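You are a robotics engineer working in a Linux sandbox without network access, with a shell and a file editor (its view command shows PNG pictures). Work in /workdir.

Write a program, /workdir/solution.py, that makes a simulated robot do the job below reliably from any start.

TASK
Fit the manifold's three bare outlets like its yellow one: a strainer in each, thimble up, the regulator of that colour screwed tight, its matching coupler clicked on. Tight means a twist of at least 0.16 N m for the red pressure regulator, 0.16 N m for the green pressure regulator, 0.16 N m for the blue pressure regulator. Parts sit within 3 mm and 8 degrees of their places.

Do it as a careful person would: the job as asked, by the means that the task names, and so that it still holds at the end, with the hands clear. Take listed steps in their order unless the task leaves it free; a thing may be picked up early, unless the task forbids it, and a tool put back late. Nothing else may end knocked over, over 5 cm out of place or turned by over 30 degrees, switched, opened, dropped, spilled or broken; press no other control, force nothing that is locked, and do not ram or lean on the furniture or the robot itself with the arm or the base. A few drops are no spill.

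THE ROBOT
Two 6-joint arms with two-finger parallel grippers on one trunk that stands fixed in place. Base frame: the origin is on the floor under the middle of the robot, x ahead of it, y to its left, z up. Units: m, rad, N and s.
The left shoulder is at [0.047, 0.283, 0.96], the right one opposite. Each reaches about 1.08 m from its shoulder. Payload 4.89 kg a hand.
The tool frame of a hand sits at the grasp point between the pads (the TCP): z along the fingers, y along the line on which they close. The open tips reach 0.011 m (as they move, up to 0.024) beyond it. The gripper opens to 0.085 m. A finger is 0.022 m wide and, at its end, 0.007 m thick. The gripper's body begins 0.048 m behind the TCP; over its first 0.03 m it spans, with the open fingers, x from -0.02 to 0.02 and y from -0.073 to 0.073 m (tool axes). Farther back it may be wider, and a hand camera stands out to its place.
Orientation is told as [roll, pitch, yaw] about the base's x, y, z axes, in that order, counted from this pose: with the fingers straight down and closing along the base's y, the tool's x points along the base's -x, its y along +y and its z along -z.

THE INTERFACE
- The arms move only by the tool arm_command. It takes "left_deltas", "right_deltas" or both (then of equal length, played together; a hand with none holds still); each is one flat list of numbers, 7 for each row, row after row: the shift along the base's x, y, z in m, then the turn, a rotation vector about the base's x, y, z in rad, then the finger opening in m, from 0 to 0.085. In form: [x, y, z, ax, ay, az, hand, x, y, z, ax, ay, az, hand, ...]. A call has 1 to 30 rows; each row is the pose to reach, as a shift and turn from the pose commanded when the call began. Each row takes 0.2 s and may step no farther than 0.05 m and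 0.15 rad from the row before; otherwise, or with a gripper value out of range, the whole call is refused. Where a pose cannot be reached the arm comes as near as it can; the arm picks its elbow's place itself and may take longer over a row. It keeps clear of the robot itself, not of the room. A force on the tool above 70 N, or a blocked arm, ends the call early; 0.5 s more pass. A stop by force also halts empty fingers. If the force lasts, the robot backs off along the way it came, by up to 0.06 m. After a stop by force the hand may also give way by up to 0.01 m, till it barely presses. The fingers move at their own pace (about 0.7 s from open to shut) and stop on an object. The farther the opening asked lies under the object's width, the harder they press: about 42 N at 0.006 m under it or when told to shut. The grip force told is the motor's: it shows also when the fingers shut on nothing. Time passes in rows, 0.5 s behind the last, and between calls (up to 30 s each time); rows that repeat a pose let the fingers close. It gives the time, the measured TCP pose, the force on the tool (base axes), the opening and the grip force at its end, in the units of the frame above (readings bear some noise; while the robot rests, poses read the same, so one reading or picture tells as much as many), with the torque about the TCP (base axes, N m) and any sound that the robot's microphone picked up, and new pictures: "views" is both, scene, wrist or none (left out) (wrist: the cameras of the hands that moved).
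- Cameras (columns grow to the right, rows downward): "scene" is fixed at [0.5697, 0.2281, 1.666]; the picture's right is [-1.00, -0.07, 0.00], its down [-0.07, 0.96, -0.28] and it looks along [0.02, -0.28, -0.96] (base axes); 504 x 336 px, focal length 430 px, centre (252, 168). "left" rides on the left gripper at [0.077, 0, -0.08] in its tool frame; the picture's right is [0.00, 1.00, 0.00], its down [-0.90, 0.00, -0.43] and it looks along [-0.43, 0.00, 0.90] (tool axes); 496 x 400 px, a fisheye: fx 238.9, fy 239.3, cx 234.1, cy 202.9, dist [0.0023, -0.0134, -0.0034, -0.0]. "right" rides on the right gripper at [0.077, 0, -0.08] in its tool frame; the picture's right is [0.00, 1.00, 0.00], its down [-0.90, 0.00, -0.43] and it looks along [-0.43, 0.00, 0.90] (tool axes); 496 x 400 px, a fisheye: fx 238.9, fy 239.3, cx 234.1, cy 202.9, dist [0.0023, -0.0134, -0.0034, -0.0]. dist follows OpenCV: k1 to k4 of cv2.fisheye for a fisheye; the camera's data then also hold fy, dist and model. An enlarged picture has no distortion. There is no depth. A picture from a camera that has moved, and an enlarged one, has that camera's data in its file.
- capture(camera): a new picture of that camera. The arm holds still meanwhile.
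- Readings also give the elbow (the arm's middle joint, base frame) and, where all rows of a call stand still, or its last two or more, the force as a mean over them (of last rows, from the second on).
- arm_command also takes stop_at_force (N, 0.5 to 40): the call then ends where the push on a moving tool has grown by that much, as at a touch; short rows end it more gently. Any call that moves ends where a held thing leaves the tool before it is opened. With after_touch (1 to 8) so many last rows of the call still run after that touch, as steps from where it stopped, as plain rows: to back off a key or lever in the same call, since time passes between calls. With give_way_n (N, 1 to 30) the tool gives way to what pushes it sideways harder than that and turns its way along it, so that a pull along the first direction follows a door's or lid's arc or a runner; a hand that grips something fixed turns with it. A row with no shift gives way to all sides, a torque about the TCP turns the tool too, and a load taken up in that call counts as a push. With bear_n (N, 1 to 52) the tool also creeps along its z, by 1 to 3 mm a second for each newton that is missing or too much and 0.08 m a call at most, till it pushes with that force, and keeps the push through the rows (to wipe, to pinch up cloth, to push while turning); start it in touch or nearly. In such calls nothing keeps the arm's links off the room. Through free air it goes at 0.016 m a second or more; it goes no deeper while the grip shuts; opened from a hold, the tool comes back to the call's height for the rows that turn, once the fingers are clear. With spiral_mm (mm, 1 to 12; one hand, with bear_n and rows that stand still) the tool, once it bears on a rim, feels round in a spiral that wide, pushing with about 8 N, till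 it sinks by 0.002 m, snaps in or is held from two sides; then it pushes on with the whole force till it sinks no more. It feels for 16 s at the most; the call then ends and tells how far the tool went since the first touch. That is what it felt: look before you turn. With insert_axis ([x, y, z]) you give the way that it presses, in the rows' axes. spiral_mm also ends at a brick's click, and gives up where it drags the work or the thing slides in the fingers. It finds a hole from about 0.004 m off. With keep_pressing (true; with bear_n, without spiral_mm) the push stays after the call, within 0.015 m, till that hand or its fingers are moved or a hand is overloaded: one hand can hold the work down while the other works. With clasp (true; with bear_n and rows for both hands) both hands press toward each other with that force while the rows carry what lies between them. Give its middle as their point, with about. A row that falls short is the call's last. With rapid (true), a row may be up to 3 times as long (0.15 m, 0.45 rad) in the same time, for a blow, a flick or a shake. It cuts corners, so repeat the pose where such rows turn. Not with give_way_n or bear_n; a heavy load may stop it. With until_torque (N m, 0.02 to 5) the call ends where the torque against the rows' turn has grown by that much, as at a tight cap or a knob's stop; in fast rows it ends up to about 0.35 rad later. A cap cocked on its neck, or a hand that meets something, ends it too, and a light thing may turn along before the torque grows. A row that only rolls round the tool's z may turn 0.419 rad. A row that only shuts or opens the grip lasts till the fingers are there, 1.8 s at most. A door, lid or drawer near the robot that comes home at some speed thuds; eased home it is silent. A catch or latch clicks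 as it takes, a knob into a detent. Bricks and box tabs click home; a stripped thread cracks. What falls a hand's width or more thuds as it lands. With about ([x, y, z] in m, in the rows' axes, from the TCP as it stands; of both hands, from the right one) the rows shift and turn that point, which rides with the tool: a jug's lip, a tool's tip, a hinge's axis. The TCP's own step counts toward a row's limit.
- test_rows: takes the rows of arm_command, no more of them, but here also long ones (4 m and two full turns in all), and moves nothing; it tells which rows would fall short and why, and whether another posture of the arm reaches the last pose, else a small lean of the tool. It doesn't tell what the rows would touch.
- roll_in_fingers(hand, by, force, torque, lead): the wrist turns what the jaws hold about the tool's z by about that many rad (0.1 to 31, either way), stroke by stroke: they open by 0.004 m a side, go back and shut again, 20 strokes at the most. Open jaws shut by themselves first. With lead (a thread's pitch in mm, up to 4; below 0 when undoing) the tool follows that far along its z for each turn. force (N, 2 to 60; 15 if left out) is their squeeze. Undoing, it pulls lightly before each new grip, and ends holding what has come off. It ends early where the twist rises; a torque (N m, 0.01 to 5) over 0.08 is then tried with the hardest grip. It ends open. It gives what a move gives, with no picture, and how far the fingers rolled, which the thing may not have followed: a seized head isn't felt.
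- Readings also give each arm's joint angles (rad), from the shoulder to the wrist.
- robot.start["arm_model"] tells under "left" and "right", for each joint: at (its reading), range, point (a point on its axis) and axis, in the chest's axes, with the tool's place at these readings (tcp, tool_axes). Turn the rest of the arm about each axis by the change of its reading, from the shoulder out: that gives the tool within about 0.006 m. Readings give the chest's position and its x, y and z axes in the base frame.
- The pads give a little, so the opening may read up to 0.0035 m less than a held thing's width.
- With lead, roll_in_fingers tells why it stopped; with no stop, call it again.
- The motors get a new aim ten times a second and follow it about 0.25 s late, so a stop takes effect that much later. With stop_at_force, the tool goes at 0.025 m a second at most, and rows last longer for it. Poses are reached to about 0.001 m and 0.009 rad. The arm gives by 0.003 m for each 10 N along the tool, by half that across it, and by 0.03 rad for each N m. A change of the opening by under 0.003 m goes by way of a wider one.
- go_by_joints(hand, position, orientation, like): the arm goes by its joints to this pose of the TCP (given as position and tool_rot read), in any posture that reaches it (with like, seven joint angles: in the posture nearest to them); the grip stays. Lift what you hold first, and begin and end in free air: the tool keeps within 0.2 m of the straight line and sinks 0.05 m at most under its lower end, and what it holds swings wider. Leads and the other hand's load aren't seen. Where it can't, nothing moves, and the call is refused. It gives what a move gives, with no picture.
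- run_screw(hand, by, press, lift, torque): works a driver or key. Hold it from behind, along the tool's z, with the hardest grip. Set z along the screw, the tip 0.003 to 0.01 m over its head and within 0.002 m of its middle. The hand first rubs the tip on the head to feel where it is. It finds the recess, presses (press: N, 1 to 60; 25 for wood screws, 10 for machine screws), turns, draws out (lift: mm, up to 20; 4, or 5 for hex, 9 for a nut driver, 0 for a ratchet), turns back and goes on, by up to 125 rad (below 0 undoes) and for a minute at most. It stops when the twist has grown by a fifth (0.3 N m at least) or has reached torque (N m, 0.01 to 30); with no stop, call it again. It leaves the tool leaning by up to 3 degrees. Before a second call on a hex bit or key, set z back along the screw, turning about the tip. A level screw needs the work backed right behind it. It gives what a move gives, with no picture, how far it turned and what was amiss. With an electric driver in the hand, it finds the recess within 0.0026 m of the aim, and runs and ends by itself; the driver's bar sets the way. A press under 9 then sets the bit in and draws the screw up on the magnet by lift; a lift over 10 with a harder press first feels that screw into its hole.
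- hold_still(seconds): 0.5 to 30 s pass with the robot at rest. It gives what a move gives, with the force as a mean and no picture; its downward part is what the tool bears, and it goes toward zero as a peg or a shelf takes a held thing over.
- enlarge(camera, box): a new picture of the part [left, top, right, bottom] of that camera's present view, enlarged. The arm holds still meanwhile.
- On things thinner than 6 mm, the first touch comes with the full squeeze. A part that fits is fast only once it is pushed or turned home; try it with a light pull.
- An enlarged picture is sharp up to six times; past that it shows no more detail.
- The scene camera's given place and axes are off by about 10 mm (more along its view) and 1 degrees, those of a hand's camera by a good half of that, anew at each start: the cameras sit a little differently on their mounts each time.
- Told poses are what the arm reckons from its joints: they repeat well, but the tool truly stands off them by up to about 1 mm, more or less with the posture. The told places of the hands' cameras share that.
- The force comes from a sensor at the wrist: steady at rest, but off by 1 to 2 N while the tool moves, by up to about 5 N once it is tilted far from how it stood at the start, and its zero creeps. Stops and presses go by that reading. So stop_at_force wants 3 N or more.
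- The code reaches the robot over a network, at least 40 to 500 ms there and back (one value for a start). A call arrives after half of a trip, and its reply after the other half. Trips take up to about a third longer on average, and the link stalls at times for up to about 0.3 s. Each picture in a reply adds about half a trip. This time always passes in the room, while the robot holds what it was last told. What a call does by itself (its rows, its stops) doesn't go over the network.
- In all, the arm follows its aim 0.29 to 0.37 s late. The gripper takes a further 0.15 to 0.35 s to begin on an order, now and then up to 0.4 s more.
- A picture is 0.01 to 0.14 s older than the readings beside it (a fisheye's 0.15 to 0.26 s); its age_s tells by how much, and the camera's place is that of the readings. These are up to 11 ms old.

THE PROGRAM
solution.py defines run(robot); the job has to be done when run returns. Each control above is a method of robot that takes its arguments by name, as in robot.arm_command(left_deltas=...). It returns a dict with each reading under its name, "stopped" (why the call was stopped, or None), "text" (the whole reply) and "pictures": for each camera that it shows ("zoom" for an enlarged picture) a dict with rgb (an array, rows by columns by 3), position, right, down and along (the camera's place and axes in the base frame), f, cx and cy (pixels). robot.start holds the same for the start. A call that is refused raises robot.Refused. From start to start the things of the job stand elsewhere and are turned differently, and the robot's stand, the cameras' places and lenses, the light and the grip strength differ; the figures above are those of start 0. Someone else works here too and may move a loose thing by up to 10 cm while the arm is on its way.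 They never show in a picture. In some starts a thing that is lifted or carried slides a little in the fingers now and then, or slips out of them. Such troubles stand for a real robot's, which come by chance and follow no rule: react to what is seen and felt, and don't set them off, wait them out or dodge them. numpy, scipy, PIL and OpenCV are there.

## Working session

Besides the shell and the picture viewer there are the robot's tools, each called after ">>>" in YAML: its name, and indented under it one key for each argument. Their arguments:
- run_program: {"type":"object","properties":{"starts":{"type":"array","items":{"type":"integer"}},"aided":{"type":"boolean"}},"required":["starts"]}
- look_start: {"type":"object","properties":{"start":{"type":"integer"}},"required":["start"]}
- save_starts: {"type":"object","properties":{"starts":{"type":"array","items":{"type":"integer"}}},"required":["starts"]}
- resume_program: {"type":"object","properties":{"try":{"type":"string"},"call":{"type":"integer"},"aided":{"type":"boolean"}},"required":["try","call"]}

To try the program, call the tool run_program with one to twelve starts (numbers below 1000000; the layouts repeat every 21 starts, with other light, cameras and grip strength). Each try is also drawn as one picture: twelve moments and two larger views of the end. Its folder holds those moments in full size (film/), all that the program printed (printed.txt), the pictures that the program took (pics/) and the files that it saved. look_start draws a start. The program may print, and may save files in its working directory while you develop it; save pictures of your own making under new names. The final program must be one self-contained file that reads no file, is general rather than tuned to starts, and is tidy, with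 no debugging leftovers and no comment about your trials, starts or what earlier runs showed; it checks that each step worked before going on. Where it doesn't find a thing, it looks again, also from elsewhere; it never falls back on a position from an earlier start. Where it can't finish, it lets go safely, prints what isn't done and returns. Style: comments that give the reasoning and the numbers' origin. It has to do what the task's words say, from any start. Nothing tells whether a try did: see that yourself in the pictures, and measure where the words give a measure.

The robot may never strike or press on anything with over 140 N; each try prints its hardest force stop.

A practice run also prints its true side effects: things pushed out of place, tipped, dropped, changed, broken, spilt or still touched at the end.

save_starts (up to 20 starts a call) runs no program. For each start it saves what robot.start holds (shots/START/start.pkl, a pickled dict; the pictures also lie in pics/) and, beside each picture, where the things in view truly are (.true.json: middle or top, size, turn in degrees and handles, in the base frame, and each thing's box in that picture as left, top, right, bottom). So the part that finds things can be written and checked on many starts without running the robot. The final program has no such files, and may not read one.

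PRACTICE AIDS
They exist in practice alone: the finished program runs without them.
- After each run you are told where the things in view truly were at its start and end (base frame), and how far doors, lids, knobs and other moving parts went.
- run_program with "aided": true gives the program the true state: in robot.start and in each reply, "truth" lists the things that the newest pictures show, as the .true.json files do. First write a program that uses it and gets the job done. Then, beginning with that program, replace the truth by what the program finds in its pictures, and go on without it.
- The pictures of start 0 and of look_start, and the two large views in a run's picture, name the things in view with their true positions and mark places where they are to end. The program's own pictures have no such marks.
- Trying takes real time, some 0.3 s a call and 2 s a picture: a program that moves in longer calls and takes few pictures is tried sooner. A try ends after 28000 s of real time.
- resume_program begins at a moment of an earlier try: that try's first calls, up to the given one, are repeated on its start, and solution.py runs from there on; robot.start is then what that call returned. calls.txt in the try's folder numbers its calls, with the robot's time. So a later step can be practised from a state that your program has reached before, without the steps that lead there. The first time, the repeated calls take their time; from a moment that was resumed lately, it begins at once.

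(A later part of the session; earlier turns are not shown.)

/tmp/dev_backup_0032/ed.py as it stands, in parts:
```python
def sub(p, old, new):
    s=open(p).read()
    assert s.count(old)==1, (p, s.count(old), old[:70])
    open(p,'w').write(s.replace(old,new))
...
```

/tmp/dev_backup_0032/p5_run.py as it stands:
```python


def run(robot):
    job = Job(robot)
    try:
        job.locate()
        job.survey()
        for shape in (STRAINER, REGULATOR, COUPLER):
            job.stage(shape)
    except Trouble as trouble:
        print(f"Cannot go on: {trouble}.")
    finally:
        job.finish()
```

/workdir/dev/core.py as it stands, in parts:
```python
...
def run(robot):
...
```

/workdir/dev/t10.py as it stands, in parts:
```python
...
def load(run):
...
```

```bash
cd /workdir; sed -n 1,340p dev/p4_job.py
```

```text
# ------------------------------------------------------------------ the job

CLEAR_HEIGHT = 0.215        # of the TCP over the bench: a held regulator clears the stacks by 20 mm
HOVER = 0.10                # the same for the tips to clear any loose part by 12 mm
# A part's own shape fits about 0.9 of its colour and 0.8 of its edges, another shape half as many edges.
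GOOD_MATCH, SURE_MATCH = 0.42, 0.52
STEPS = ("strainer", "regulator", "tightening", "coupler", "clicking")
TRIES = 10                  # for each part; a search that finds nothing uses up half of them


@dataclass
class Plan:
    cost: float
    hand: Hand = None
    grip: Grip = None
    pick_yaw: float = 0.0
    place_yaw: float = 0.0


class Job:
    """The steps of the job, with what they have found out so far."""

    def __init__(self, robot):
        self.robot = robot
        self.hands = [Hand(robot, side) for side in ("left", "right")]
        self.calibrated, self.working, self.bench = [], None, None
        self.steps_done = dict.fromkeys(COLOURS, 0)
        self.failures = {shape: dict.fromkeys(COLOURS, 0) for shape in WAYS}
        self.last_seen = {}

    # Getting about

    def park(self, hand):
        self.travel(hand, Pose(np.array([0.45, hand.sign * 0.45, 1.1]), 0.0))

    def use(self, hand):
        """Makes way for a hand."""
        if hand is not self.working:
            self.park(*(other for other in self.hands if other is not hand))
            self.working = hand

    def travel(self, hand, goal):
        """Goes up, across and down, no higher than it takes to clear everything by the widest margin."""
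        start = hand.pose()
        if self.bench is None:
            hand.go(goal)
            return
        room, floor = Room(self.bench), self.bench.height
        height = floor + HOVER
        for pose in start.at_height(floor).path_to(goal.at_height(floor), 0.01):
            placed = hand.outline(pose, hand.opening if hand.held is None else hand.grip.width)
            # A loose part may have been moved into the way unseen.
            over_parts = floor + REGULATOR.height + 10 * MM - placed[:, 2].min()
            height = max(height, floor + max(room.overlaps(placed)[-1], over_parts))
        corners = [pose.at_height(height) for pose in (start, goal) if pose.position[2] < height - MM]
        hand.go(*corners, goal)

    def nearest_hand(self, point, hands):
        return min(hands, key=lambda hand: apart(hand.base, point))

    # Finding the manifold

    def first_views(self):
        """Pictures that may show the manifold: those at hand, then more and more from elsewhere."""
        for picture in self.robot.start["pictures"].values():
            yield View(picture)
        between = np.mean([hand.position() for hand in self.hands], axis=0)
        for ahead, aside in ((0.2, 0.0), (0.2, 0.25), (0.2, -0.25), (0.0, 0.5), (0.0, -0.5)):
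            point = between + [ahead, aside, 0.0]
            hand = self.nearest_hand(point, self.hands)
            self.use(hand)
            hand.go(hand.vantage(point, between[2], 0.0))
            yield hand.picture()

    def locate(self):
        """Finds the manifold and makes sure of it from above, where loose parts don't line up with it."""
        for view in self.first_views():
            score, outlets = find_manifold(view, USUAL_BENCH)
            if score > 0.1:
                rough = Bench(outlets)
                hand = self.nearest_hand(rough.middle, self.hands)
                self.use(hand)
                hand.go(hand.vantage(rough.middle, USUAL_BENCH + 0.28, rough.facing))
                score, outlets = find_manifold(hand.picture(), USUAL_BENCH)
                if score > 0.2:
                    self.bench = Bench(outlets)
                    return
        raise Trouble("the manifold is nowhere to be seen")

    def calibrate(self, hand):
        """Finds how a hand's camera sits, and where the manifold is, from six views of the outlets.

        Turning about the vertical tells where the tool's axis lies in the picture,
        the outlets' spacing tells their distance, and tilting tells their height.
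        """
        bench, views, sightings = self.bench, [], {}
        colours = list(bench.outlets)
        heading = np.arctan2(bench.along[1], bench.along[0])
        # The mount's offset and turn, the manifold's middle and heading, and how sure each is.
        guess = np.r_[np.zeros(6), bench.middle, heading]
        doubts = np.r_[[6 * MM] * 3, [0.01] * 3, [30 * MM] * 3, 0.1]

        def outlet(x, n):
            return Body(OUTLET, colours[n], x[6:9] + (n - 1.5) * OUTLET_SPACING * level(x[9]), UP)

        def sight(view, x, span):
            view.place(x[:6])
            for n in (1, 2, 3):
                seen = match(view, outlet(x, n), span, rise=5 * MM)
                if seen.score > GOOD_MATCH:
                    sightings[view, n] = view.project(seen.foot), view.scale(seen.foot)

        def misses(x):
            for view in views:
                view.place(x[:6])
            return np.ravel([(view.project(outlet(x, n).foot) - pixel) / scale / MM
                             for (view, n), (pixel, scale) in sightings.items()])

        def solve(x):
            # The arm's own errors leave misses of about 0.4 mm.
            return least_squares(lambda x: np.r_[misses(x), 0.4 * (x - guess) / doubts], x,
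                                 loss="soft_l1", f_scale=0.5, x_scale=doubts).x

        self.use(hand)
        hand.opening, x, target = 0.085, guess, outlet(guess, 2).foot
        for yaw, tilt in ((0, 0), (1.3, 0), (1.3, 0.5), (0, 0.6), (-1.3, 0.5), (-1.3, 0)):
            self.travel(hand, hand.vantage(target, bench.height + CLEAR_HEIGHT, bench.facing + yaw, tilt))
            if not views:
                view = hand.picture()
                wood = view.project(bench.spot(*np.mgrid[-0.15:0.15:0.005, -0.14:-0.03:0.005]))
                hand.gains = gains_for(sample(view.picture["rgb"], wood), WOOD)
            views.append(hand.zoom(target, 0.11))
            sight(views[-1], x, 22 * MM)
            x = solve(x)
        sightings.clear()
        for view in views:
            sight(view, x, 4 * MM)
        x = solve(x)
        if len(sightings) < 9 or np.median(np.abs(misses(x))) > 0.8:
            raise Trouble(f"the {hand.side} camera could not be calibrated")
        hand.mount = x[:6]
        if self.calibrated:
            hand.bias = x[6:9] - bench.middle
        else:
            self.bench = Bench([outlet(x, n) for n in range(4)])
        self.calibrated.append(hand)

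    # Finding the parts

    def close_look(self, hand, body, span, without=(), **doubts):
        """Matches a body, whose place is known to within `span`, in an enlarged picture."""
        shape = body.shape
        heights = shape.section[:, 1]
        view = hand.zoom(body.at((heights.min() + heights.max()) / 2), shape.radius + np.ptp(heights) / 3 + span)
        self.bench.mask(view, [body, *without], above=body.at(heights.min())[2])
        if hand.held is not None:
            view.cover(hand.load().slices(), margin=3)
        return match(view, body, span, **doubts)

    def examine(self, hand, wide, colour, point):
        """The part, if any, that makes a patch of colour; one that was dropped may lie pointing anywhere."""
        shapes = (REGULATOR, COUPLER, STRAINER) if colour == "red" else (REGULATOR, COUPLER)
        standing = [resting(shape, colour, self.bench.height, point) for shape in shapes]
        lying = [resting(shape, colour, self.bench.height, point, heading, slope) for shape in shapes
                 for slope in LYING_SLOPES[shape] for heading in np.arange(24) * np.pi / 12]
        view = None
        # So many lying poses leave room for a chance fit, say to a red lead, so they have to score higher.
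        for guesses, lean, needed in ((standing, 1e-4, GOOD_MATCH), (lying, 0.1, SURE_MATCH)):
            guesses = sorted((match_colour(wide, guess, 20 * MM) for guess in guesses), key=lambda guess: -guess.score)
            if guesses[0].score > 0.45:
                if view is None:
                    view = hand.zoom(point + 0.01 * UP, 0.055)
                    self.bench.mask(view)
                fits = [match(view, guess, 6 * MM, lean=lean) for guess in guesses[:16]]
                best = max(fits, key=lambda part: part.score)
                if best.score > needed:
                    return best
        return None

    def look(self, hand, centre, radius):
        """Brings the list of loose parts up to date round a point of the bench."""
        bench, view = self.bench, hand.zoom(centre, radius)
        clear = view.clear.copy()

        def steep(point):
            return point is not None and apart(point, view.eye) < 1.4 * (view.eye[2] - point[2])

        for part in [part for part in bench.loose if steep(part.foot)]:
            bench.mask(view, [part])
            # Shadow can take a part's colour away, but not its edges; wood grain fits under half of them.
            if (view.share_seen(part) > 0.9 and match_colour(view, part, 4 * MM).score < 0.4
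                    and match_pose(view, part).score < 0.55):
                bench.loose.remove(part)
            view.clear = clear.copy()

        bench.mask(view)
        patches = []
        for colour in COLOURS:
            paint = view.paint[colour] * view.clear
            count, labels, _, centres = cv2.connectedComponentsWithStats(widen(paint > 0.3, 3))
            for n in range(1, count):
                point = view.point_at(centres[n] + 0.5, bench.height + 12 * MM)
                if steep(point):
                    area = paint[labels == n].sum() / (view.scale(point) * MM) ** 2
                    patches.append((area, colour, point, labels == n))
        # Large patches go first: a regulator's red ring is then not taken for a strainer.
        for area, colour, point, patch in sorted(patches, key=lambda patch: -patch[0]):
            if 20 < area < 3000 and view.clear[patch].mean() > 0.3:
                part = self.examine(hand, view, colour, point)
                if part is not None:
                    # There is one of each kind but for the strainers, and no two stand in one place.
                    bench.loose = [other for other in bench.loose if apart(other.foot, part.foot) > 15 * MM
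                                   and (other.kind() != part.kind() or part.shape is STRAINER)] + [part]
                    view.cover(part.slices(), margin=2)

    def look_over(self, point, hands, turned=0.0):
        """Looks down on a point and on both sides of it; the plain picture is too coarse for a strainer."""
        bench, hand = self.bench, self.nearest_hand(point, hands)
        self.use(hand)
        hand.opening = 0.085
        yaw = hand.heading(point) + turned if turned else bench.facing
        self.travel(hand, hand.vantage(point, bench.height + CLEAR_HEIGHT, yaw))
        bench.note_boxes(hand.picture())
        for behind in (-0.09, 0.05):
            self.look(hand, point + behind * bench.behind, 0.125)

    def survey(self):
        """Calibrates the hands that reach the manifold, and lets each look over its side of the bench."""
        middle = self.bench.middle
        hands = sorted(self.hands, key=lambda hand: apart(hand.base, middle))
        hands = hands[:1] + [hand for hand in hands[1:] if apart(hand.base, middle) < 1.05]
        places = [-0.27, -0.09, 0.09, 0.27]
        for hand in hands * 2:
            if hand not in self.calibrated:
                try:
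                    self.calibrate(hand)
                except Trouble as trouble:
                    print(f"Calibrating: {trouble}.")
                    continue
                for along in list(places):
                    if self.nearest_hand(self.bench.spot(along, -0.02), hands) is hand:
                        self.look_over(self.bench.spot(along, -0.02), hands)
                        places.remove(along)
        if not self.calibrated:
            raise Trouble("neither camera could be calibrated")
        for along in places:
            self.look_over(self.bench.spot(along, -0.02), self.calibrated)

    def search(self, kind):
        """Looks for a part that is not where it was seen: round that place, then everywhere."""
        bench = self.bench
        clues = [np.r_[place[:2], bench.height] for part, place in self.last_seen.items() if part.kind() == kind]
        near, places = (clues or [bench.middle])[-1], [(clue, 0.0) for clue in clues[:-3:-1]]
        # Turned far round, the camera stands over the far side and sees behind the manifold.
        for behind, turned in ((-0.02, 0.0), (0.02, 2.2), (-0.12, -1.2)):
            row = bench.spot(np.array([0.0, -0.18, 0.18, -0.36, 0.36]), behind)
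            places += [(point, turned) for point in sorted(row, key=lambda point: apart(point, near))]
        for point, turned in places:
            self.look_over(point, self.calibrated, turned)
            if any(part.kind() == kind for part in bench.loose):
                return True
        return False

    # Planning

    def pose_cost(self, hand, room, pose, opening):
        """How tight a pose is; it is out of the question if the arm can't get there and up again."""
        if hand.reaches(pose) and hand.reaches(pose.at_height(self.bench.height + CLEAR_HEIGHT), FULL_STRETCH):
            return room.cost(hand.outline(pose, opening))
        return np.inf

    def yaw_costs(self, hand, room, part, grip):
        """The yaws at which a hand might hold a part, and what each costs."""
        yaws = grip.yaws(part, self.bench.facing)
        return yaws, np.array([self.pose_cost(hand, room, grip.pose(part, yaw), grip.opening()) for yaw in yaws])

    def best_yaw(self, hand, room, part, grip):
        yaws, costs = self.yaw_costs(hand, room, part, grip)
        # Other things equal, the camera stays on the robot's side, with the clearest view.
        costs += 0.4 * np.abs(yaws - self.bench.facing)
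        return costs.min(), yaws[costs.argmin()]

    def plan(self, part, goal, under=(), grips=None):
        """The easiest way to take a part to a goal with one grip; it has no hand if there is none."""
        here, there = Room(self.bench, [part]), Room(self.bench, [part, *under])
        best = Plan(np.inf)
        for grip, hand in itertools.product(grips or grips_for(part), self.calibrated):
            cost = grip.cost + 0.5 * (hand is not self.working)
            if cost < best.cost:
                pick, pick_yaw = self.best_yaw(hand, here, part, grip)
                if cost + pick < best.cost:
                    place, place_yaw = self.best_yaw(hand, there, goal, grip)
                    if cost + pick + place < best.cost:
                        best = Plan(cost + pick + place, hand, grip, pick_yaw, place_yaw)
        return best

    def plan_grip(self, part, under=(), grips=None):
        """The easiest way to get at a part where it is."""
        plan = self.plan(part, part, under, grips)
        if plan.hand is None:
            raise Trouble("there is no room to get at it")
        return plan

    def free_spot(self, hand, tilt):
        """The best spot and yaw to set the held part down with a tilt, in front of the manifold; or None."""
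        bench, room = self.bench, Room(self.bench)
        columns = bench.columns()

        def spot_cost(spot):
            # The next grip wants 70 mm of room, and may be the other hand's.
            gap = np.min(np.linalg.norm(columns[:, :2] - spot[:2], axis=1) - columns[:, 2])
            stretch = max(apart(other.base, spot) for other in self.calibrated)
            return 40 * max(0.07 - gap, 0) + 10 * max(stretch - 0.82, 0) + apart(spot, hand.position())

        spots = bench.spot(*np.mgrid[-0.2:0.21:0.02, -0.15:-0.06:0.02]).reshape(-1, 3)
        least, best = np.inf, None
        for spot in sorted(spots, key=spot_cost):
            base = spot_cost(spot)
            for yaw in bench.facing + np.arange(-12, 13) * np.pi / 12:
                pose = hand.pose_for(spot + MM * UP, yaw, tilt)
                # A part that stays lying should point at the robot, for the slanted grip.
                cost = base + 0.2 * abs(yaw - bench.facing) + 2 * (1 + pose.axes() @ hand.held.axis @ bench.behind)
                if cost < least:
                    cost += self.pose_cost(hand, room, pose, hand.grip.opening())
                if cost < least:
                    least, best = cost, (spot, yaw)
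        return best

    # Handling a part

    def pick(self, part, plan):
        bench, hand, grip = self.bench, plan.hand, plan.grip
        self.use(hand)
        hand.opening = grip.opening()
        self.travel(hand, grip.pose(part, plan.pick_yaw).at_height(part.foot[2] + HOVER))
        # Somebody may have moved the part or put another beside it, so the last look is from here.
        known, self.last_seen[part] = list(bench.loose), part.foot
        self.look(hand, part.foot, 0.085)
```

```bash
cd /workdir; sed -n 341,661p dev/p4_job.py; cat dev/p5_run.py
```

```text
        if part not in bench.loose:
            raise Trouble("the part is no longer where it was")
        seen = self.close_look(hand, part, 5 * MM)
        if seen.score > GOOD_MATCH:
            part.foot = seen.foot
        pose = grip.pose(part, plan.pick_yaw)
        if bench.loose != known and self.pose_cost(hand, Room(bench, [part]), pose, grip.opening()) > 1:
            raise Trouble("something new stands by the part")
        hand.go(pose.at_height(part.rings()[..., 2].max() + TIPS + 10 * MM))
        bench.loose.remove(part)
        hand.reach_down(pose)
        hand.set_fingers(0.0)
        # The pads give, so the opening reads up to 1.5 mm less than the width that they hold.
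        if abs(hand.read("width") + 0.6 * MM - grip.width) > max(2 * MM, 0.1 * grip.width):
            raise Trouble("the fingers did not close on the part")
        hand.hold(part)
        hand.grip = grip

    def check_load(self, hand):
        """Measures how far the part has slid down between the pads, which hide too much of it for a free fit."""
        part, side = hand.load(), hand.axes()[:, 1]
        view = hand.zoom(part.at(part.shape.height / 2), part.shape.radius + 0.35 * part.shape.height + 8 * MM)

        def fit(slide):
            # The shift along the closing line only takes up what the calibration has left.
            return match_edges(view, lambda x: replace(part, foot=part.foot - (slide + x[0]) * UP + x[1] * side),
                               [2 * MM, MM])

        seen = max(map(fit, np.arange(0, 15, 2) * MM), key=lambda seen: seen.score)
        if seen.foot[2] < part.foot[2]:
            hand.hold(seen)

    def insert(self, hand, colour, yaw):
        """Sets the held part on an outlet and lets go of it there."""
        bench, shape = self.bench, hand.held.shape
        way, stack = WAYS[shape], bench.stack(colour)
        rim = stack[0].foot.copy()

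        def pose(height):
            return hand.pose_for(rim + height * UP, yaw, hand.upright_tilt())

        def depth():
            return hand.load().foot[2] - rim[2]

        # From 30 mm over its entry the part leaves the seat in view.
        self.travel(hand, pose(way.entry + 30 * MM))
        self.check_load(hand)
        under = stack[-1] if shape is COUPLER else stack[0]
        seen = self.close_look(hand, under, 3 * MM, stack[:stack.index(under)], rise=0.5 * MM)
        if seen.score > GOOD_MATCH:
            rim[:2] = seen.foot[:2]
        hand.go(pose(way.entry + 6 * MM))
        hand.settle(pose(way.entry + 6 * MM))
        # A chamfer's knock can end the move early, so it goes on for as long as it gets deeper.
        for _ in range(4):
            before = depth()
            hand.feel(hand.pose().shifted((way.rest - 5 * MM - before) * UP), 6)
            if depth() < way.rest + 1.5 * MM or depth() > before - MM:
                break
        if depth() > way.inside:
            hand.send([np.zeros(6)] * 3, bear_n=8, spiral_mm=4, insert_axis=[0, 0, -1])
        if depth() > way.inside:
            raise Trouble("it did not go in")
        bench.fitted[colour].append(replace(hand.load(), axis=UP))
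        hand.let_go()

    def put_down(self, hand):
        """Sets the held part on clear bench: on its foot if the wrist can lean that far, else as it hangs."""
        upright = hand.upright_tilt()
        stands = replace(hand.held, axis=Pose(UP, 0.0, upright).axes() @ hand.held.axis).rights_itself()
        for tilt in (upright, hand.grip.tilt) if stands else (hand.grip.tilt,):
            if place := self.free_spot(hand, tilt):
                break
        else:
            raise Trouble("there is no room to put the part down")
        spot, yaw = place
        self.travel(hand, hand.pose_for(spot + 20 * MM * UP, yaw, tilt))
        hand.feel(hand.pose_for(spot - 6 * MM * UP, yaw, tilt), 4)
        hand.let_go()
        # It rocks or rolls when it is let go.
        self.look_over(spot, [hand])

    def clear_outlet(self, colour):
        """Pinches off whatever lies across an outlet's rim, as a strainer does that has tipped in its seat."""
        strainer = self.bench.seat(STRAINER, colour)
        # Such a strainer sticks out by 22 mm from the axis; the tips stay 1.5 mm over the rim.
        grips = [Grip(40 * MM, 1.5 * MM - WAYS[STRAINER].home, 5 * tilt, tilt) for tilt in REACHING_TILTS]
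        plan = self.plan_grip(strainer, self.bench.stack(colour), grips)
        hand, pose = plan.hand, plan.grip.pose(strainer, plan.place_yaw)
        self.use(hand)
        hand.opening = plan.grip.opening()
        self.travel(hand, pose.shifted(30 * MM * UP))
        hand.reach_down(pose)
        hand.set_fingers(0.0)
        if hand.read("width") > 3 * MM:
            hand.hold(strainer)
            hand.grip = replace(plan.grip, width=float(hand.read("width")))
            self.put_down(hand)

    # Making a part fast

    def plan_strokes(self, colour):
        """The strokes that turn a regulator down soonest, with 3 mm or more of room for the hand."""
        stack = self.bench.stack(colour)
        seat, room = self.bench.seat(REGULATOR, colour), Room(self.bench, stack)
        options = []
        for tilt, hand in itertools.product(REACHING_TILTS, self.calibrated):
            grip = replace(UPRIGHT_GRIPS[REGULATOR][0], tilt=tilt)
            yaws, costs = self.yaw_costs(hand, room, seat, grip)
            for free, entries in itertools.groupby(zip(yaws, costs), key=lambda entry: entry[1] < 5):
                arc = [yaw for yaw, _ in entries]
                if free and arc[-1] - arc[0] > 0.5:
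                    # Each new grip takes 6 s and a change of hands 15 s; a tilt slows all strokes.
                    seconds = 6 * THREAD_TURN / (arc[-1] - arc[0]) + 15 * (hand is not self.working) + 100 * tilt
                    options.append((seconds, Strokes(hand, grip, stack[-1], arc[-1], arc[0])))
        if not options:
            raise Trouble("there is no room to turn the regulator")
        return min(options, key=lambda option: option[0])[1]

    def screw(self, colour):
        """Runs a regulator down and tightens it."""
        stack, way, strokes = self.bench.stack(colour), WAYS[REGULATOR], self.plan_strokes(colour)
        hand, regulator, midway = strokes.hand, strokes.regulator, (strokes.first + strokes.last) / 2
        self.use(hand)
        hand.opening = strokes.grip.opening()
        self.travel(hand, strokes.pose(midway).shifted(60 * MM * UP))
        seen = self.close_look(hand, regulator, 4 * MM, stack, rise=0.5 * MM)
        if seen.score > GOOD_MATCH:
            regulator.foot[:2] = seen.foot[:2]
        hand.reach_down(strokes.pose(midway))

        turned, home, pitch = 0.0, stack[0].foot[2] + way.home, (way.rest - way.home) / THREAD_TURN
        # The light grip may slip and the thread may catch late, so there are strokes to spare.
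        for _ in range(int(1.6 * THREAD_TURN / (strokes.first - strokes.last)) + 3):
            angle, met = strokes.run_on()
            turned += angle
            regulator.foot[2] = max(regulator.foot[2] - pitch * angle, home)
            if met or turned > 1.2 * THREAD_TURN:
                twist = strokes.tighten()
                if RUNS_FREE < twist <= BOTTOMED:
                    # Weak pads creep round the regulator, so the last bit can take a second grip.
                    twist = max(twist, strokes.tighten())
                # Two readings go into the twist, each with an error of up to 0.03 N m.
                if twist > TIGHT + 0.06:
                    regulator.foot[2] = home
                    return
        raise Trouble("the regulator does not get tight")

    def click(self, colour):
        """Pushes a coupler home with the shut fingertips, for it would slide through a weak grip."""
        stack, seat = self.bench.stack(colour), self.bench.seat(COUPLER, colour)
        coupler = stack[-1]
        plan = self.plan_grip(coupler, stack, [Grip(0.0, COUPLER.height, 5 * tilt, tilt) for tilt in REACHING_TILTS])
        hand, above = plan.hand, plan.grip.pose(coupler, plan.place_yaw).shifted(6 * MM * UP)
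        self.use(hand)
        self.travel(hand, above)
        hand.set_fingers(0.0)
        hand.snapped = False
        # It snaps at about 16 N; the second push is for a stiff one.
        for force in (24, 36):
            if not hand.snapped:
                hand.feel(plan.grip.pose(seat, plan.place_yaw).shifted(-(force + 6) / STIFFNESS * UP), force)
        hand.opening = UPRIGHT_GRIPS[COUPLER][0].opening()
        hand.go(above)
        if not hand.snapped:
            raise Trouble("it did not click")

    # Checking

    def find_on_outlet(self, shape, colour, heights):
        """The part on an outlet at one of these heights, or None; looks from three sides if it seems amiss."""
        bench, hand = self.bench, self.working
        stack, seat = bench.stack(colour), bench.seat(shape, colour)
        best = None
        for aside in (0.0, 1.0, -1.0):
            if aside or apart(hand.position(), seat.foot) > 15 * MM:
                # Seen along the arm, an outlet beyond its reach still shows between the fingers.
                pose = hand.vantage(seat.foot, bench.height + CLEAR_HEIGHT, hand.heading(seat.foot) + aside)
            else:
                # A hand that has just let go only has to draw its tips off the part.
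                pose = hand.pose().at_height(seat.at(shape.height + TIPS + 20 * MM)[2])
            self.travel(hand, pose)
            guesses = [replace(seat, foot=stack[0].foot + height * UP) for height in heights]
            fits = [self.close_look(hand, guess, 5 * MM, stack, lean=0.05) for guess in guesses]
            # The camera looks from 25 degrees aside, so taken at a wrong height a part seems off the axis.
            seen = min(fits, key=lambda part: (part.score <= GOOD_MATCH, apart(part.foot, seat.foot)))
            if seen.score > (best.score if best else GOOD_MATCH):
                best = seen
                if any(self.sits_true(best, colour, height) for height in heights):
                    break
        return best

    def sits_true(self, part, colour, height):
        """Whether a part is in its place, a little more closely than the 3 mm and 8 degrees asked."""
        foot = self.bench.outlets[colour].foot + height * UP
        return np.linalg.norm(part.foot - foot) < 2.5 * MM and part.axis[2] > np.cos(np.radians(7))

    def review(self, shape, colour):
        """Finds out what became of a part that was to go on an outlet; one that sits badly counts as loose."""
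        bench, rest = self.bench, WAYS[shape].rest
        seen = self.find_on_outlet(shape, colour, [rest])
        bench.fitted[colour] = [part for part in bench.fitted[colour] if part.shape is not shape]
        self.steps_done[colour] = STEPS.index(shape.name)
        if seen is None:
            if shape is STRAINER:
                self.clear_outlet(colour)
            raise Trouble(f"no {shape.name} stands on the outlet")
        if not self.sits_true(seen, colour, rest):
            bench.loose.append(seen)
            raise Trouble(f"the {shape.name} does not sit true")
        bench.fitted[colour].append(replace(seen, axis=UP))
        self.steps_done[colour] += 1

    # The whole job

    def next_move(self, shape, colours, failures):
        """Of the parts that are still to go on these outlets, the easiest, with its outlet and plan."""
        bench = self.bench
        parts = sorted((part for part in bench.loose if part.shape is shape), key=lambda part: part.foot @ bench.along)
        if shape is STRAINER:
            # Strainers are all alike, so they go to the outlets in the order in which they stand.
            pairs = zip(parts, sorted(colours, key=lambda colour: bench.outlets[colour].foot @ bench.along))
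        else:
            pairs = [(part, part.colour) for part in parts if part.colour in colours]
        moves = [(part, colour, self.plan(part, bench.seat(shape, colour), bench.stack(colour))
                  if part.upright() else Plan(np.inf)) for part, colour in pairs]
        return min(moves, key=lambda move: min(move[2].cost, 50) + 5 * failures[move[1]], default=None)

    def relay(self, part):
        """Stands a part where it is easy to get at, for no one grip takes it to its outlet."""
        plan = self.plan(part, part)
        if plan.hand is None:
            # It may have been mistaken for something else, so it has to be found anew.
            self.bench.loose.remove(part)
            raise Trouble("there is no room to get at it")
        self.pick(part, plan)
        self.put_down(plan.hand)

    def fit(self, part, colour, plan):
        """Takes a part to its outlet and checks it there."""
        hand = plan.hand
        self.use(hand)
        if part.shape is REGULATOR:
            # The regulator hides the strainer for good, so this is the last chance to see it upset.
            self.review(STRAINER, colour)
        self.pick(part, plan)
        try:
            self.insert(hand, colour, plan.place_yaw)
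        except Trouble as trouble:
            # A part that has left the fingers may still have come down on its outlet.
            print(f"Setting the {part.shape.name} on the {colour} outlet: {trouble}.")
            self.last_seen[part] = hand.position()
            self.recover()
        self.review(part.shape, colour)
        del self.last_seen[part]

    def recover(self):
        """Gets the working hand empty and open after a step went wrong."""
        hand = self.working
        for _ in range(3):
            try:
                if hand.held is not None:
                    self.put_down(hand)
                elif hand.opening < hand.read("width") + MM:
                    hand.set_fingers(min(float(hand.read("width")) + 10 * MM, 0.085))
                return
            except Trouble as trouble:
                print(f"Putting a part down: {trouble}.")

    def stage(self, shape):
        """Puts one kind of part on every outlet that is ready for it."""
        failures, step = self.failures[shape], STEPS.index(shape.name)
        while colours := [colour for colour, done in self.steps_done.items()
                          if done == step and failures[colour] < TRIES]:
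            colour = min(colours, key=failures.get)
            try:
                move = self.next_move(shape, colours, failures)
                if move is None:
                    if not self.search(self.bench.seat(shape, colour).kind()):
                        failures[colour] += TRIES / 2
                    continue
                part, colour, plan = move
                if plan.hand is None:
                    failures[colour] += 1
                    self.relay(part)
                    continue
                self.fit(part, colour, plan)
                if shape is not STRAINER:
                    self.make_fast(shape, colour)
            except Trouble as trouble:
                print(f"The {shape.name} for the {colour} outlet: {trouble}.")
                failures[colour] += 1
                self.recover()

    def make_fast(self, shape, colour):
        """Screws a regulator down or clicks a coupler on, and checks that it is home."""
        way, fasten = WAYS[shape], self.screw if shape is REGULATOR else self.click
        for _ in range(3):
            try:
                fasten(colour)
                seen = self.find_on_outlet(shape, colour, [way.home, way.rest])
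                if seen is None or not self.sits_true(seen, colour, way.home):
                    raise Trouble("it is not home")
                self.bench.fitted[colour][-1] = replace(seen, axis=UP)
                self.steps_done[colour] += 1
                return
            except Trouble as trouble:
                print(f"Making the {colour} {shape.name} fast: {trouble}.")
                self.recover()

    def finish(self):
        """Leaves both hands empty and clear, and says what is not done."""
        if self.working is not None:
            self.recover()
            try:
                self.park(self.working)
            except Trouble as trouble:
                print(f"Drawing back: {trouble}.")
        for colour, count in self.steps_done.items():
            if count < len(STEPS):
                print(f"Not done on the {colour} outlet: {', '.join(STEPS[count:])}.")


def run(robot):
    job = Job(robot)
    try:
        job.locate()
        job.survey()
        # A strainer that is found upset sends its outlet back to the first stage.
        for shape in (STRAINER, REGULATOR) * 3 + (COUPLER,):
            job.stage(shape)
    except Trouble as trouble:
        print(f"Cannot go on: {trouble}.")
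    finally:
        job.finish()
```

```bash
cd /workdir; cat dev/debug.py dev/exp_drop.py dev/t10.py dev/t14.py dev/off.py dev/ed.py dev/lg.sh dev/sum.py
```

```text
# ======================================================= practice-only logging
import pickle, time as _time
np.set_printoptions(suppress=True, precision=4, linewidth=200)
_N = {"pic": 0, "robot": None, "t": 0.0, "calls": 0}
_SHEET = []
LIMIT = 1700


import builtins
_LOG = []


def _out(*a, **k):
    if not _LOG: _LOG.append(open("log.txt", "w"))
    builtins.print(*a, **k, file=_LOG[0], flush=True)


def print(*a):
    builtins.print("[%d]" % _N["t"], *a); log("PRINT", *a)


def log(*a):
    _out("[%6.1f #%d]" % (_N["t"], _N["calls"]), *a)


def _fmt(b):
    return "%s %s %s ax%s s%.2f" % (b.colour, b.shape.name, np.round(b.foot * 1000, 1), np.round(b.axis, 2) if b.axis[2] < 0.9999 else "", b.score)


def _plan(x):
    return x.hand and "%s cost %.1f h%.0f tilt %.2f aside %.0f yaws %.2f %.2f" % (x.hand.side, x.cost, x.grip.height * 1000, x.grip.tilt, x.grip.aside * 1000, x.pick_yaw, x.place_yaw)


class _Spy:
    def __init__(s, robot):
        s.r = robot; s.start = robot.start; s.Refused = robot.Refused; s.truth = None

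    def __getattr__(s, name):
        def call(**kw):
            if _N["t"] > LIMIT: raise SystemExit("debug time limit")
            o = getattr(s.r, name)(**kw)
            _N["calls"] += 1; _N["t"] = o.get("time_s", _N["t"])
            for p in o.get("pictures", {}).values():
                p["n"] = _N["calls"]
            if o.get("truth"): s.truth = o["truth"]
            if name == "arm_command" and not kw.get("stop_at_force") and not kw.get("until_torque"): _N["T"] = o[("left" if "left_deltas" in kw else "right") + "_wrist_torque"][2]
            extra = [l for l in o["text"].split("\n") if l.startswith("heard")]
            opts = {k: v for k, v in kw.items() if not k.endswith("deltas")}
            if name == "arm_command" and opts.keys() == {"rapid"} and len(kw.get("left_deltas", kw.get("right_deltas"))) == 21:
                _out("%.2f" % _N["T"], end=" ")
            elif name == "arm_command" and (o["stopped"] or extra or opts.keys() - {"rapid", "until_torque"} or _N.get("verbose")):
                h = "left" if "left_deltas" in kw else "right"
                log("   ", opts, "->", o["stopped"], extra, o[h + "_position"], "F", o.get(h + "_mean force", o[h + "_force"]), "T", o[h + "_wrist_torque"], "w", o[h + "_width"],
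                    [l for l in o["text"].split("\n") if not l.startswith(("left", "right", "chest", "time_s", "heard", "stopped"))])
            return o
        return call


def _tile(view, bodies, text, size=248):
    im = np.clip(view.rgb, 0, 255).astype(np.uint8)[:, :, ::-1].copy()
    im[view.clear == 0] = im[view.clear == 0] * 0.6 + np.array([60, 0, 60])
    for b in bodies:
        f = b.frame(); pts, _ = b.shape.contour((view.eye - b.foot) @ f)
        for u in view.project(b.foot + pts @ f.T):
            if abs(u).max() < 3000: cv2.circle(im, tuple(int(x) for x in u), 1, (0, 255, 255), -1)
    cv2.imwrite("v%04d_%d.jpg" % (view.picture.get("n", 0), _N["pic"]), cv2.putText(im, text, (3, 40), 0, 0.7, (255, 255, 255), 2)); _N["pic"] += 1


_match, _match_colour = match, match_colour
_LAST = {}


def match_colour(view, body, span):
    r = _match_colour(view, body, span); _LAST["c"] = r.score
    return r


def match(view, body, span, **doubts):
    r = _match(view, body, span, **doubts)
    _LAST.setdefault("all", []).append((view, r, _LAST["c"], body))
    return r


def _wrap(cls, name, after=None, before=None):
    f = getattr(cls, name)

    def g(self, *a, **k):
        if before: before(self, *a, **k)
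        try:
            r = f(self, *a, **k)
        except Trouble as e:
            log("TROUBLE in", name, e); raise
        if after: after(self, r, *a, **k)
        return r
    setattr(cls, name, g)


def _flush(tag):
    views = {}
    for v, r, c, b in _LAST.pop("all", []): views.setdefault(v, []).append((r, c, b))
    for v, L in views.items():
        if tag == "cal": L = L[-3:]
        else: L = sorted(L, key=lambda x: -x[0].score)[:3]
        log("  ", tag, "pic", v.picture.get("n"), " | ".join("%s c%.2f d%s" % (_fmt(r), c, np.round((r.foot - b.foot) * 1000, 1)) if tag != "cal" else "%s c%.2f s%.2f d%s" % (r.colour, c, r.score, np.round((r.foot - b.foot) * 1000, 1)) for r, c, b in L))
        best = max(L, key=lambda x: x[0].score)
        _tile(v, [x[0] for x in L] if tag == "cal" else [best[0]], "%s %.2f c%.2f" % (tag, best[0].score, best[1]))


def _after_look(self, r, hand):
    log("look", hand.side, "; ".join("%s%s(%.0f,%.0f)" % (p.colour[0], p.shape.name[0], *p.foot[:2] * 1000) for p in self.bench.loose))


_find = find_manifold
def find_manifold(view, bench):
    r = _find(view, bench); log("manifold %.2f" % r[0], [(o.colour, o.foot) for o in r[1]][::3]); return r


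_zoom = Hand.zoom
def _zoom2(self, point, radius):
    v = _zoom(self, point, radius)
    if radius > 0.08: _LAST["wide"] = v
    return v
Hand.zoom = _zoom2


def _look_done(self, r, hand, *a):
    _after_look(self, r, hand); _tile(_LAST["wide"], [], "wide")


_wrap(Job, "calibrate", lambda s, r, h: (_flush("cal"), log("calibrated", h.side, "mount", np.round(h.mount * 1000, 1), "bias", np.round(h.bias * 1000, 1), "middle", s.bench.middle, "gains", h.gains)))
_wrap(Job, "examine", lambda s, r, h, w, c, p: _flush("exam"))
_wrap(Job, "close_look", lambda s, r, *a, **k: _flush("close"))
_wrap(Job, "look", _look_done)
for _name in ("pick", "insert", "screw", "review", "relay", "click", "put_down", "recover", "check_load", "clear_outlet", "search"):
    if hasattr(Job, _name):
        _wrap(Job, _name, lambda s, r, *a, _name=_name, **k: _flush(_name), lambda s, *a, _name=_name, **k: log("==", _name, [_fmt(x) if isinstance(x, Body) else getattr(x, "side", None) or (_plan(x) if isinstance(x, Plan) else getattr(x, "name", x)) for x in a]))

_wrap(Job, "pick", lambda s, r, p, x: log("   held", x.hand.held.foot * 1000, x.hand.held.axis, "w", x.hand.read("width"), x.hand.read("finger_force")))
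_wrap(Job, "check_load", lambda s, r, h, *a: log("   held", h.held.foot * 1000, h.held.axis, "w", h.read("width")))
_wrap(Hand, "let_go", None, lambda s: log("   let go at", _fmt(s.load()), "F", s.force()))
_wrap(Hand, "settle", lambda s, r, g: log("   settled", s.row_to(g) * 1000))
_wrap(Job, "fit", None, lambda s, p, c, x: log("=== FIT", _fmt(p), "->", c, _plan(x)))
_wrap(Job, "free_spot", lambda s, r, h, t: log("   free spot tilt %.2f" % t, r))
_wrap(Job, "plan_strokes", lambda s, r, c: log("   strokes", r.hand.side, r.grip.tilt, round(r.first, 2), round(r.last, 2)))
_wrap(Strokes, "tighten", lambda s, r: log("TWIST %.2f" % r))
_go = Hand.go
def _go2(self, *goals):
    start = self.pose()
    try: return _go(self, *goals)
    except Trouble:
        log("GO FAILED from", start, "goals", goals, "now", self.pose(), self.reply["text"]); raise
Hand.go = _go2
_run, _init = run, Job.__init__
def _job_init(self, robot):
    _init(self, robot); _N["job"] = self
Job.__init__ = _job_init


def run(robot):
    t = _time.time()
    try:
        _run(_Spy(robot))
    except Exception:
        import traceback; tb = traceback.format_exc(); log(tb); print("CRASH", tb[-400:])
    finally:
        _flush("end")
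        b = _N["job"].bench
        if b is not None:
            pickle.dump(dict(columns=b.columns(), dark=b.seen_dark, through=b.seen_through, middle=b.middle, along=b.along,
                             loose=[(p.colour, p.shape.name, p.foot, p.axis) for p in b.loose],
                             hands={h.side: (h.mount, h.bias, h.gains) for h in _N["job"].hands}), open("state.pkl", "wb"))
        print("end, real seconds", round(_time.time() - t), "cpu", round(_time.process_time()))


# ---- practice-only: drop parts on purpose
LIMIT = 3000
_D = {"armed": False, "rng": None, "dropped": 0, "seen": []}
_ins = Job.insert
def _ins2(self, hand, colour, yaw):
    if _D["rng"] is None: _D["rng"] = np.random.default_rng(int(abs(self.robot.start["left_position"][0]) * 1e5) + SEED)
    key = (hand.held.shape.name, colour)
    if key not in _D["seen"]:
        _D["seen"].append(key); _D["armed"] = _D["rng"].random() < PROB
    return _ins(self, hand, colour, yaw)
Job.insert = _ins2
_send = Hand.send
def _send2(self, rows, **options):
    if _D["armed"] and self.held is not None and len(rows) > 6:
        _D["armed"] = False
        k = int(_D["rng"].integers(1, len(rows) - 4))
        rows = rows[:k + 4]
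        deltas = [float(v) for n, row in enumerate(rows) for v in (*row, self.grip.width + 0.006 if n >= k else 0.0)]
        self.reply = self.robot.arm_command(**{f"{self.side}_deltas": deltas})
        print("DROP", self.held.colour, self.held.shape.name, np.round(self.position(), 3))
        return _send(self, [np.zeros(6)] * 5)
    return _send(self, rows, **options)
Hand.send = _send2
_wrap(Job, "relay", None, lambda s, p: print("relay", _fmt(p)))
SEED, PROB = 1, 0.3
import re,sys,json,pickle,glob,os
from PIL import Image
from core import *
from multiprocessing import Pool
SH={s.name:s for s in WAYS}
V=lambda s:np.array(s.replace(',',' ').split(),float)
def load(run):
    st=pickle.load(open(f'/workdir/runs/{run}/state.pkl','rb'))
    num={}; k=0; pics=sorted(glob.glob(f'/workdir/runs/{run}/pics/*.png'))
    for l in open(f'/workdir/runs/{run}/calls.txt'):
        if 'enlarge' in l or 'capture' in l:
            k+=1; num[int(re.match(r'\D*(\d+)',l)[1])]=k
    s0=pickle.load(open('/workdir/shots/%s/start.pkl'%run.split('start')[1],'rb'))
    class R: start=s0
    def view(call,side,width=0.085):
        f=pics[2+num[call]]
        p=json.load(open(f[:-3]+'json')); p={k:np.array(v) if isinstance(v,list) else v for k,v in p.items()}
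        p['rgb']=np.array(Image.open(f).convert('RGB'))
        mount,bias,gains=st['hands'][side]
        return View(dict(p,position=p['position']-bias),mount,gains),f
    return st,num,view
def one(run):
    st,num,getview=load(run)
    b=Bench([Body(OUTLET,c,st['middle']+(n-1.5)*OUTLET_SPACING*st['along'],UP) for n,c in enumerate(("yellow",)+COLOURS)])
    L=open(f'/workdir/runs/{run}/log.txt').readlines()
    parts=[]
    for l in L:
        m=re.search(r'exam pic (\d+) (\w+) (\w+) \[([^\]]*)\] ax s([\d.]+)',l)
        if m and float(m[5])>0.5:
            p=Body(SH[m[3]],m[2],V(m[4])*MM,UP)
            if not any(apart(q.foot,p.foot)<0.01 for q in parts): parts.append(p)
    wides=sorted(int(os.path.basename(f)[1:5]) for f in glob.glob(f'/workdir/runs/{run}/v*.jpg'))
    out=[]; gone=[]; prev=0
    for i,l in enumerate(L):
        m=re.search(r"#(\d+)\] look (left|right)",l)
        if m:
            n=int(m[1])
            # the wide picture is the last one before its examinations
            ex={int(x) for x in re.findall(r'exam pic (\d+)',''.join(L[max(0,i-12):i]))}
            while n in ex: n-=1
            if n not in num: continue
            view,f=getview(n,m[2]); clear=view.clear.copy()
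            b.loose=[p for p in parts if p not in gone]
            for p in parts:
                if apart(p.foot,view.eye)>1.4*(view.eye[2]-p.foot[2]): continue
                view.clear=clear.copy(); b.mask(view,[p])
                if view.share_seen(p)>0.9:
                    out.append((run,n,p.colour,p.shape.name,p not in gone,match_colour(view,p,4*MM).score,match_pose(view,p).score,view.scale(p.foot)*MM,f))
        m=re.search(r"== pick \['\w+ \w+ \[([^\]]*)\]",l)
        if m: cur=V(m[1])*MM
        if re.search(r"\]    held",l) and 'check_load' not in L[i-1]:
            gone+=[p for p in parts if apart(p.foot,cur)<0.01]
    return out
if __name__=='__main__':
    runs=[os.path.basename(r) for r in sorted(glob.glob('/workdir/runs/02[567]_*'))]
    with Pool(6) as P: res=sum(P.map(one,runs),[])
    pickle.dump(res,open('t10.pkl','wb'))
    for pres in (True,False):
        a=np.array([r[5:7] for r in res if r[4]==pres]); print(pres,len(a),np.percentile(a,[0,1,5,50,95,99,100],axis=0).T.round(2))
    for r in res:
        if (r[4] and (r[5]<0.5 or r[6]<0.5)) or (not r[4] and (r[6]>0.35 or r[5]>0.3)): print(r[:5],np.round(r[5:8],2))
from t10 import *
import core
SEATED = Shape("strainer", [(0, 5.2, ""), (9.5, 5.2, "wc"), (9.5, 6, "e"), (6.8, 6, "c"), (6.8, 7, "ew"), (6.8, 19, "w"), (4.6, 22, "e"), (0, 22, "")])
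def two(view,body,span,**d):
    g=match_colour(view,body,span)
    if g.score<0.3: return replace(body,score=0.0)
    f=max((match_pose(view,s,**d) for s in (g,body)),key=lambda p:p.score)
    return replace(f,score=f.score*g.score)
def one(run):
    st,num,gv=load(run); out=[]
    L=open(f'/workdir/runs/{run}/log.txt').readlines(); side='left'; col=None
    for l in L:
        m=re.search(r"=== FIT .* -> \w+ (left|right)|== insert \['(left|right)",l)
        if m: side=m[1] or m[2]
        m=re.search(r"== review \['strainer', '(\w+)",l)
        if m: col=m[1]; continue
        m=re.search(r"close pic (\d+) red strainer",l)
        if m and col:
            v,f=gv(int(m[1]),side)
            foot=st['middle']+(COLOURS.index(col)-0.5)*OUTLET_SPACING*st['along']+WAYS[STRAINER].home*UP
            r=[]
            for fn,sh in ((match,STRAINER),(two,STRAINER),(match,SEATED),(two,SEATED)):
                s=fn(v,Body(sh,'red',foot,UP),5*MM,lean=0.05)
                r.append((s.score,apart(s.foot,foot)/MM,np.degrees(np.arccos(min(1,s.axis[2])))))
            out.append((run,int(m[1]),r))
        elif '==' in l: col=None
    return out
if __name__=='__main__':
    runs=[os.path.basename(r) for r in sorted(glob.glob('/workdir/runs/02[6789]_*'))]
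    with Pool(2) as P: res=sum(P.map(one,runs),[])
    np.set_printoptions(suppress=True,linewidth=200)
    A=np.array([r[2] for r in res]); ok=A[:,:,0].max(1)>0.42
    print(len(A),ok.sum())
    for k in range(4): print(k,np.percentile(A[ok,k],[1,5,50,95,99],axis=0).T.round(2).tolist(),(A[ok,k,1]>2.5).sum(),(A[ok,k,2]>7).sum())
    for r,a in zip(res,A):
        if a[:,0].max()>0.42 and (a[1:,1].max()>2.2 or a[1:,2].max()>6 or a[3,0]<0.45): print(r[:2],a.round(2).tolist())
"""offline planner checks"""
import pickle, numpy as np, cv2
import core
from core import *
np.set_printoptions(suppress=True,linewidth=200,precision=3)
SH={s.name:s for s in (STRAINER,REGULATOR,COUPLER)}
class FakeRobot:
    start=pickle.load(open('/workdir/shots/0/start.pkl','rb'))
def job_from_state(run):
    st=pickle.load(open(f'/workdir/runs/{run}/state.pkl','rb'))
    j=Job(FakeRobot); j.calibrated=list(j.hands)
    j.bench=b=Bench([Body(OUTLET,c,st['middle']+(n-1.5)*OUTLET_SPACING*st['along'],UP) for n,c in enumerate(("yellow",)+COLOURS)])
    b.seen_dark,b.seen_through=st['dark'],st['through']
    b.loose=[Body(SH[s],c,f,a) for c,s,f,a in st['loose']]
    return j
def draw(j,name,pose=None,opening=None):
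    b=j.bench; im=np.full((900,1400,3),255,np.uint8); S=1600
    def px(p): 
        d=np.array([p[0],p[1],0])-b.middle*[1,1,0]
        return (int(700+S*d@np.cross(b.behind,UP)),int(500-S*d@b.behind))
    cols=b.columns()
    for x,y,r,t in cols[np.argsort(cols[:,3])]:
        v=int(230-(t-b.height)*1400); cv2.circle(im,px((x,y)),int(r*S),(v,v,v),-1)
    if pose is not None:
        for p in pose.place(hand_points(opening)):
            if p[2]<b.height+0.17: cv2.circle(im,px(p),1,(0,0,255),-1)
    cv2.imwrite(name,im)
LAY=pickle.load(open('/workdir/dev/lay.pkl','rb'))
def job_from_layout(l):
    L=LAY[l]; j=Job(FakeRobot)
    j.bench=b=Bench([Body(OUTLET,c,f.copy(),UP) for c,f in zip(("yellow",)+COLOURS,L['outlets'])])
    j.calibrated=[h for h in j.hands if apart(h.base,b.middle)<1.05]
    b.seen_dark[:]=(np.abs((b.cells-b.middle)@b.along)<0.2)&((b.cells-b.middle)@b.behind>0.11)
    return j
def sub(p, old, new):
    s=open(p).read()
    assert s.count(old)==1, (p, s.count(old), old[:70])
    open(p,'w').write(s.replace(old,new))
def between(p, a, b, new):
    s=open(p).read()
    assert s.count(a)==1, (p, s.count(a), a[:70])
    i=s.index(a); j=s.index(b,i+1) if b else len(s)
    open(p,'w').write(s[:i]+new+s[j:])
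P1,P2,P3,P4,P5,D=['/workdir/dev/'+n for n in ('p1_see.py','p2_hand.py','p3_bench.py','p4_job.py','p5_run.py','debug.py')]
#!/bin/bash
# brief log
sed -e 's/: the force on the tool changed by as much as was asked; the commanded pose now lies on the row.s line, as far along as the tool got//; s/: the torque grew by the amount asked; the commanded pose is now the measured one//; s/np.float64(\(-\?[0-9]*\.[0-9][0-9]\)[0-9]*)/\1/g; s/ (left hand)//; s/ (right hand)//; s/stop_at_force/saf/; s/ \[\]//g' runs/$1/log.txt
"""per run: twists reached, snaps, spirals, slides"""
import re,sys
for run in sys.argv[1:]:
    t=open(f'/workdir/runs/{run}/log.txt').read()
    tw=re.findall(r"TWIST ([\d.]+)",t)
    print(run[4:],'twists',tw,'snaps',t.count('heard: snap'),'spirals',t.count('spiral_mm'),'crack' if 'crack' in t else '','thud' if 'thud' in t else '','GOFAIL' if 'GO FAILED' in t else '', 'relay' if '== relay' in t else '')
```

```bash
cd /workdir/dev; python3 - <<'E'
from ed import *
sub('t10.py',"""    s0=pickle.load(open('/workdir/shots/%s/start.pkl'%run.split('start')[1],'rb'))
    class R: start=s0
""","")
E
nproc; time python3 t14.py 2>&1 | tail -40
```

```text
2
305 282
0 [[0.49, 0.56, 0.73, 0.8, 0.85], [0.08, 0.22, 0.61, 1.53, 3.7], [0.45, 0.57, 1.2, 5.56, 8.84]] 7 9
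1 [[0.56, 0.64, 0.74, 0.81, 0.85], [0.08, 0.21, 0.62, 1.17, 1.64], [0.45, 0.58, 1.23, 1.88, 7.38]] 0 4
2 [[0.42, 0.78, 0.86, 0.91, 0.94], [0.07, 0.21, 0.64, 1.22, 2.11], [0.79, 0.86, 1.26, 1.74, 3.93]] 1 1
3 [[0.46, 0.78, 0.87, 0.92, 0.94], [0.07, 0.21, 0.64, 1.22, 2.03], [0.79, 0.86, 1.26, 1.74, 3.61]] 0 0
('029_start66', 108) [[0.62, 1.79, 8.16], [0.62, 1.79, 8.16], [0.39, 1.67, 3.19], [0.4, 1.66, 3.1]]
('029_start66', 110) [[0.56, 0.44, 6.98], [0.56, 0.44, 6.98], [0.41, 2.12, 6.1], [0.51, 2.01, 3.61]]
('029_start66', 112) [[0.49, 0.62, 7.36], [0.49, 0.62, 7.36], [0.48, 0.73, 3.17], [0.49, 1.22, 1.4]]
('029_start66', 131) [[0.66, 1.24, 9.88], [0.66, 1.24, 9.88], [0.45, 2.46, 5.19], [0.45, 2.46, 5.19]]
('029_start66', 133) [[0.57, 0.54, 6.44], [0.57, 0.54, 6.44], [0.4, 2.79, 7.92], [0.46, 2.37, 6.69]]
('029_start66', 135) [[0.45, 0.86, 7.43], [0.45, 0.86, 7.43], [0.42, 0.68, 3.63], [0.42, 0.68, 3.63]]
real	0m50.890s
user	1m30.039s
sys	0m1.255s
```

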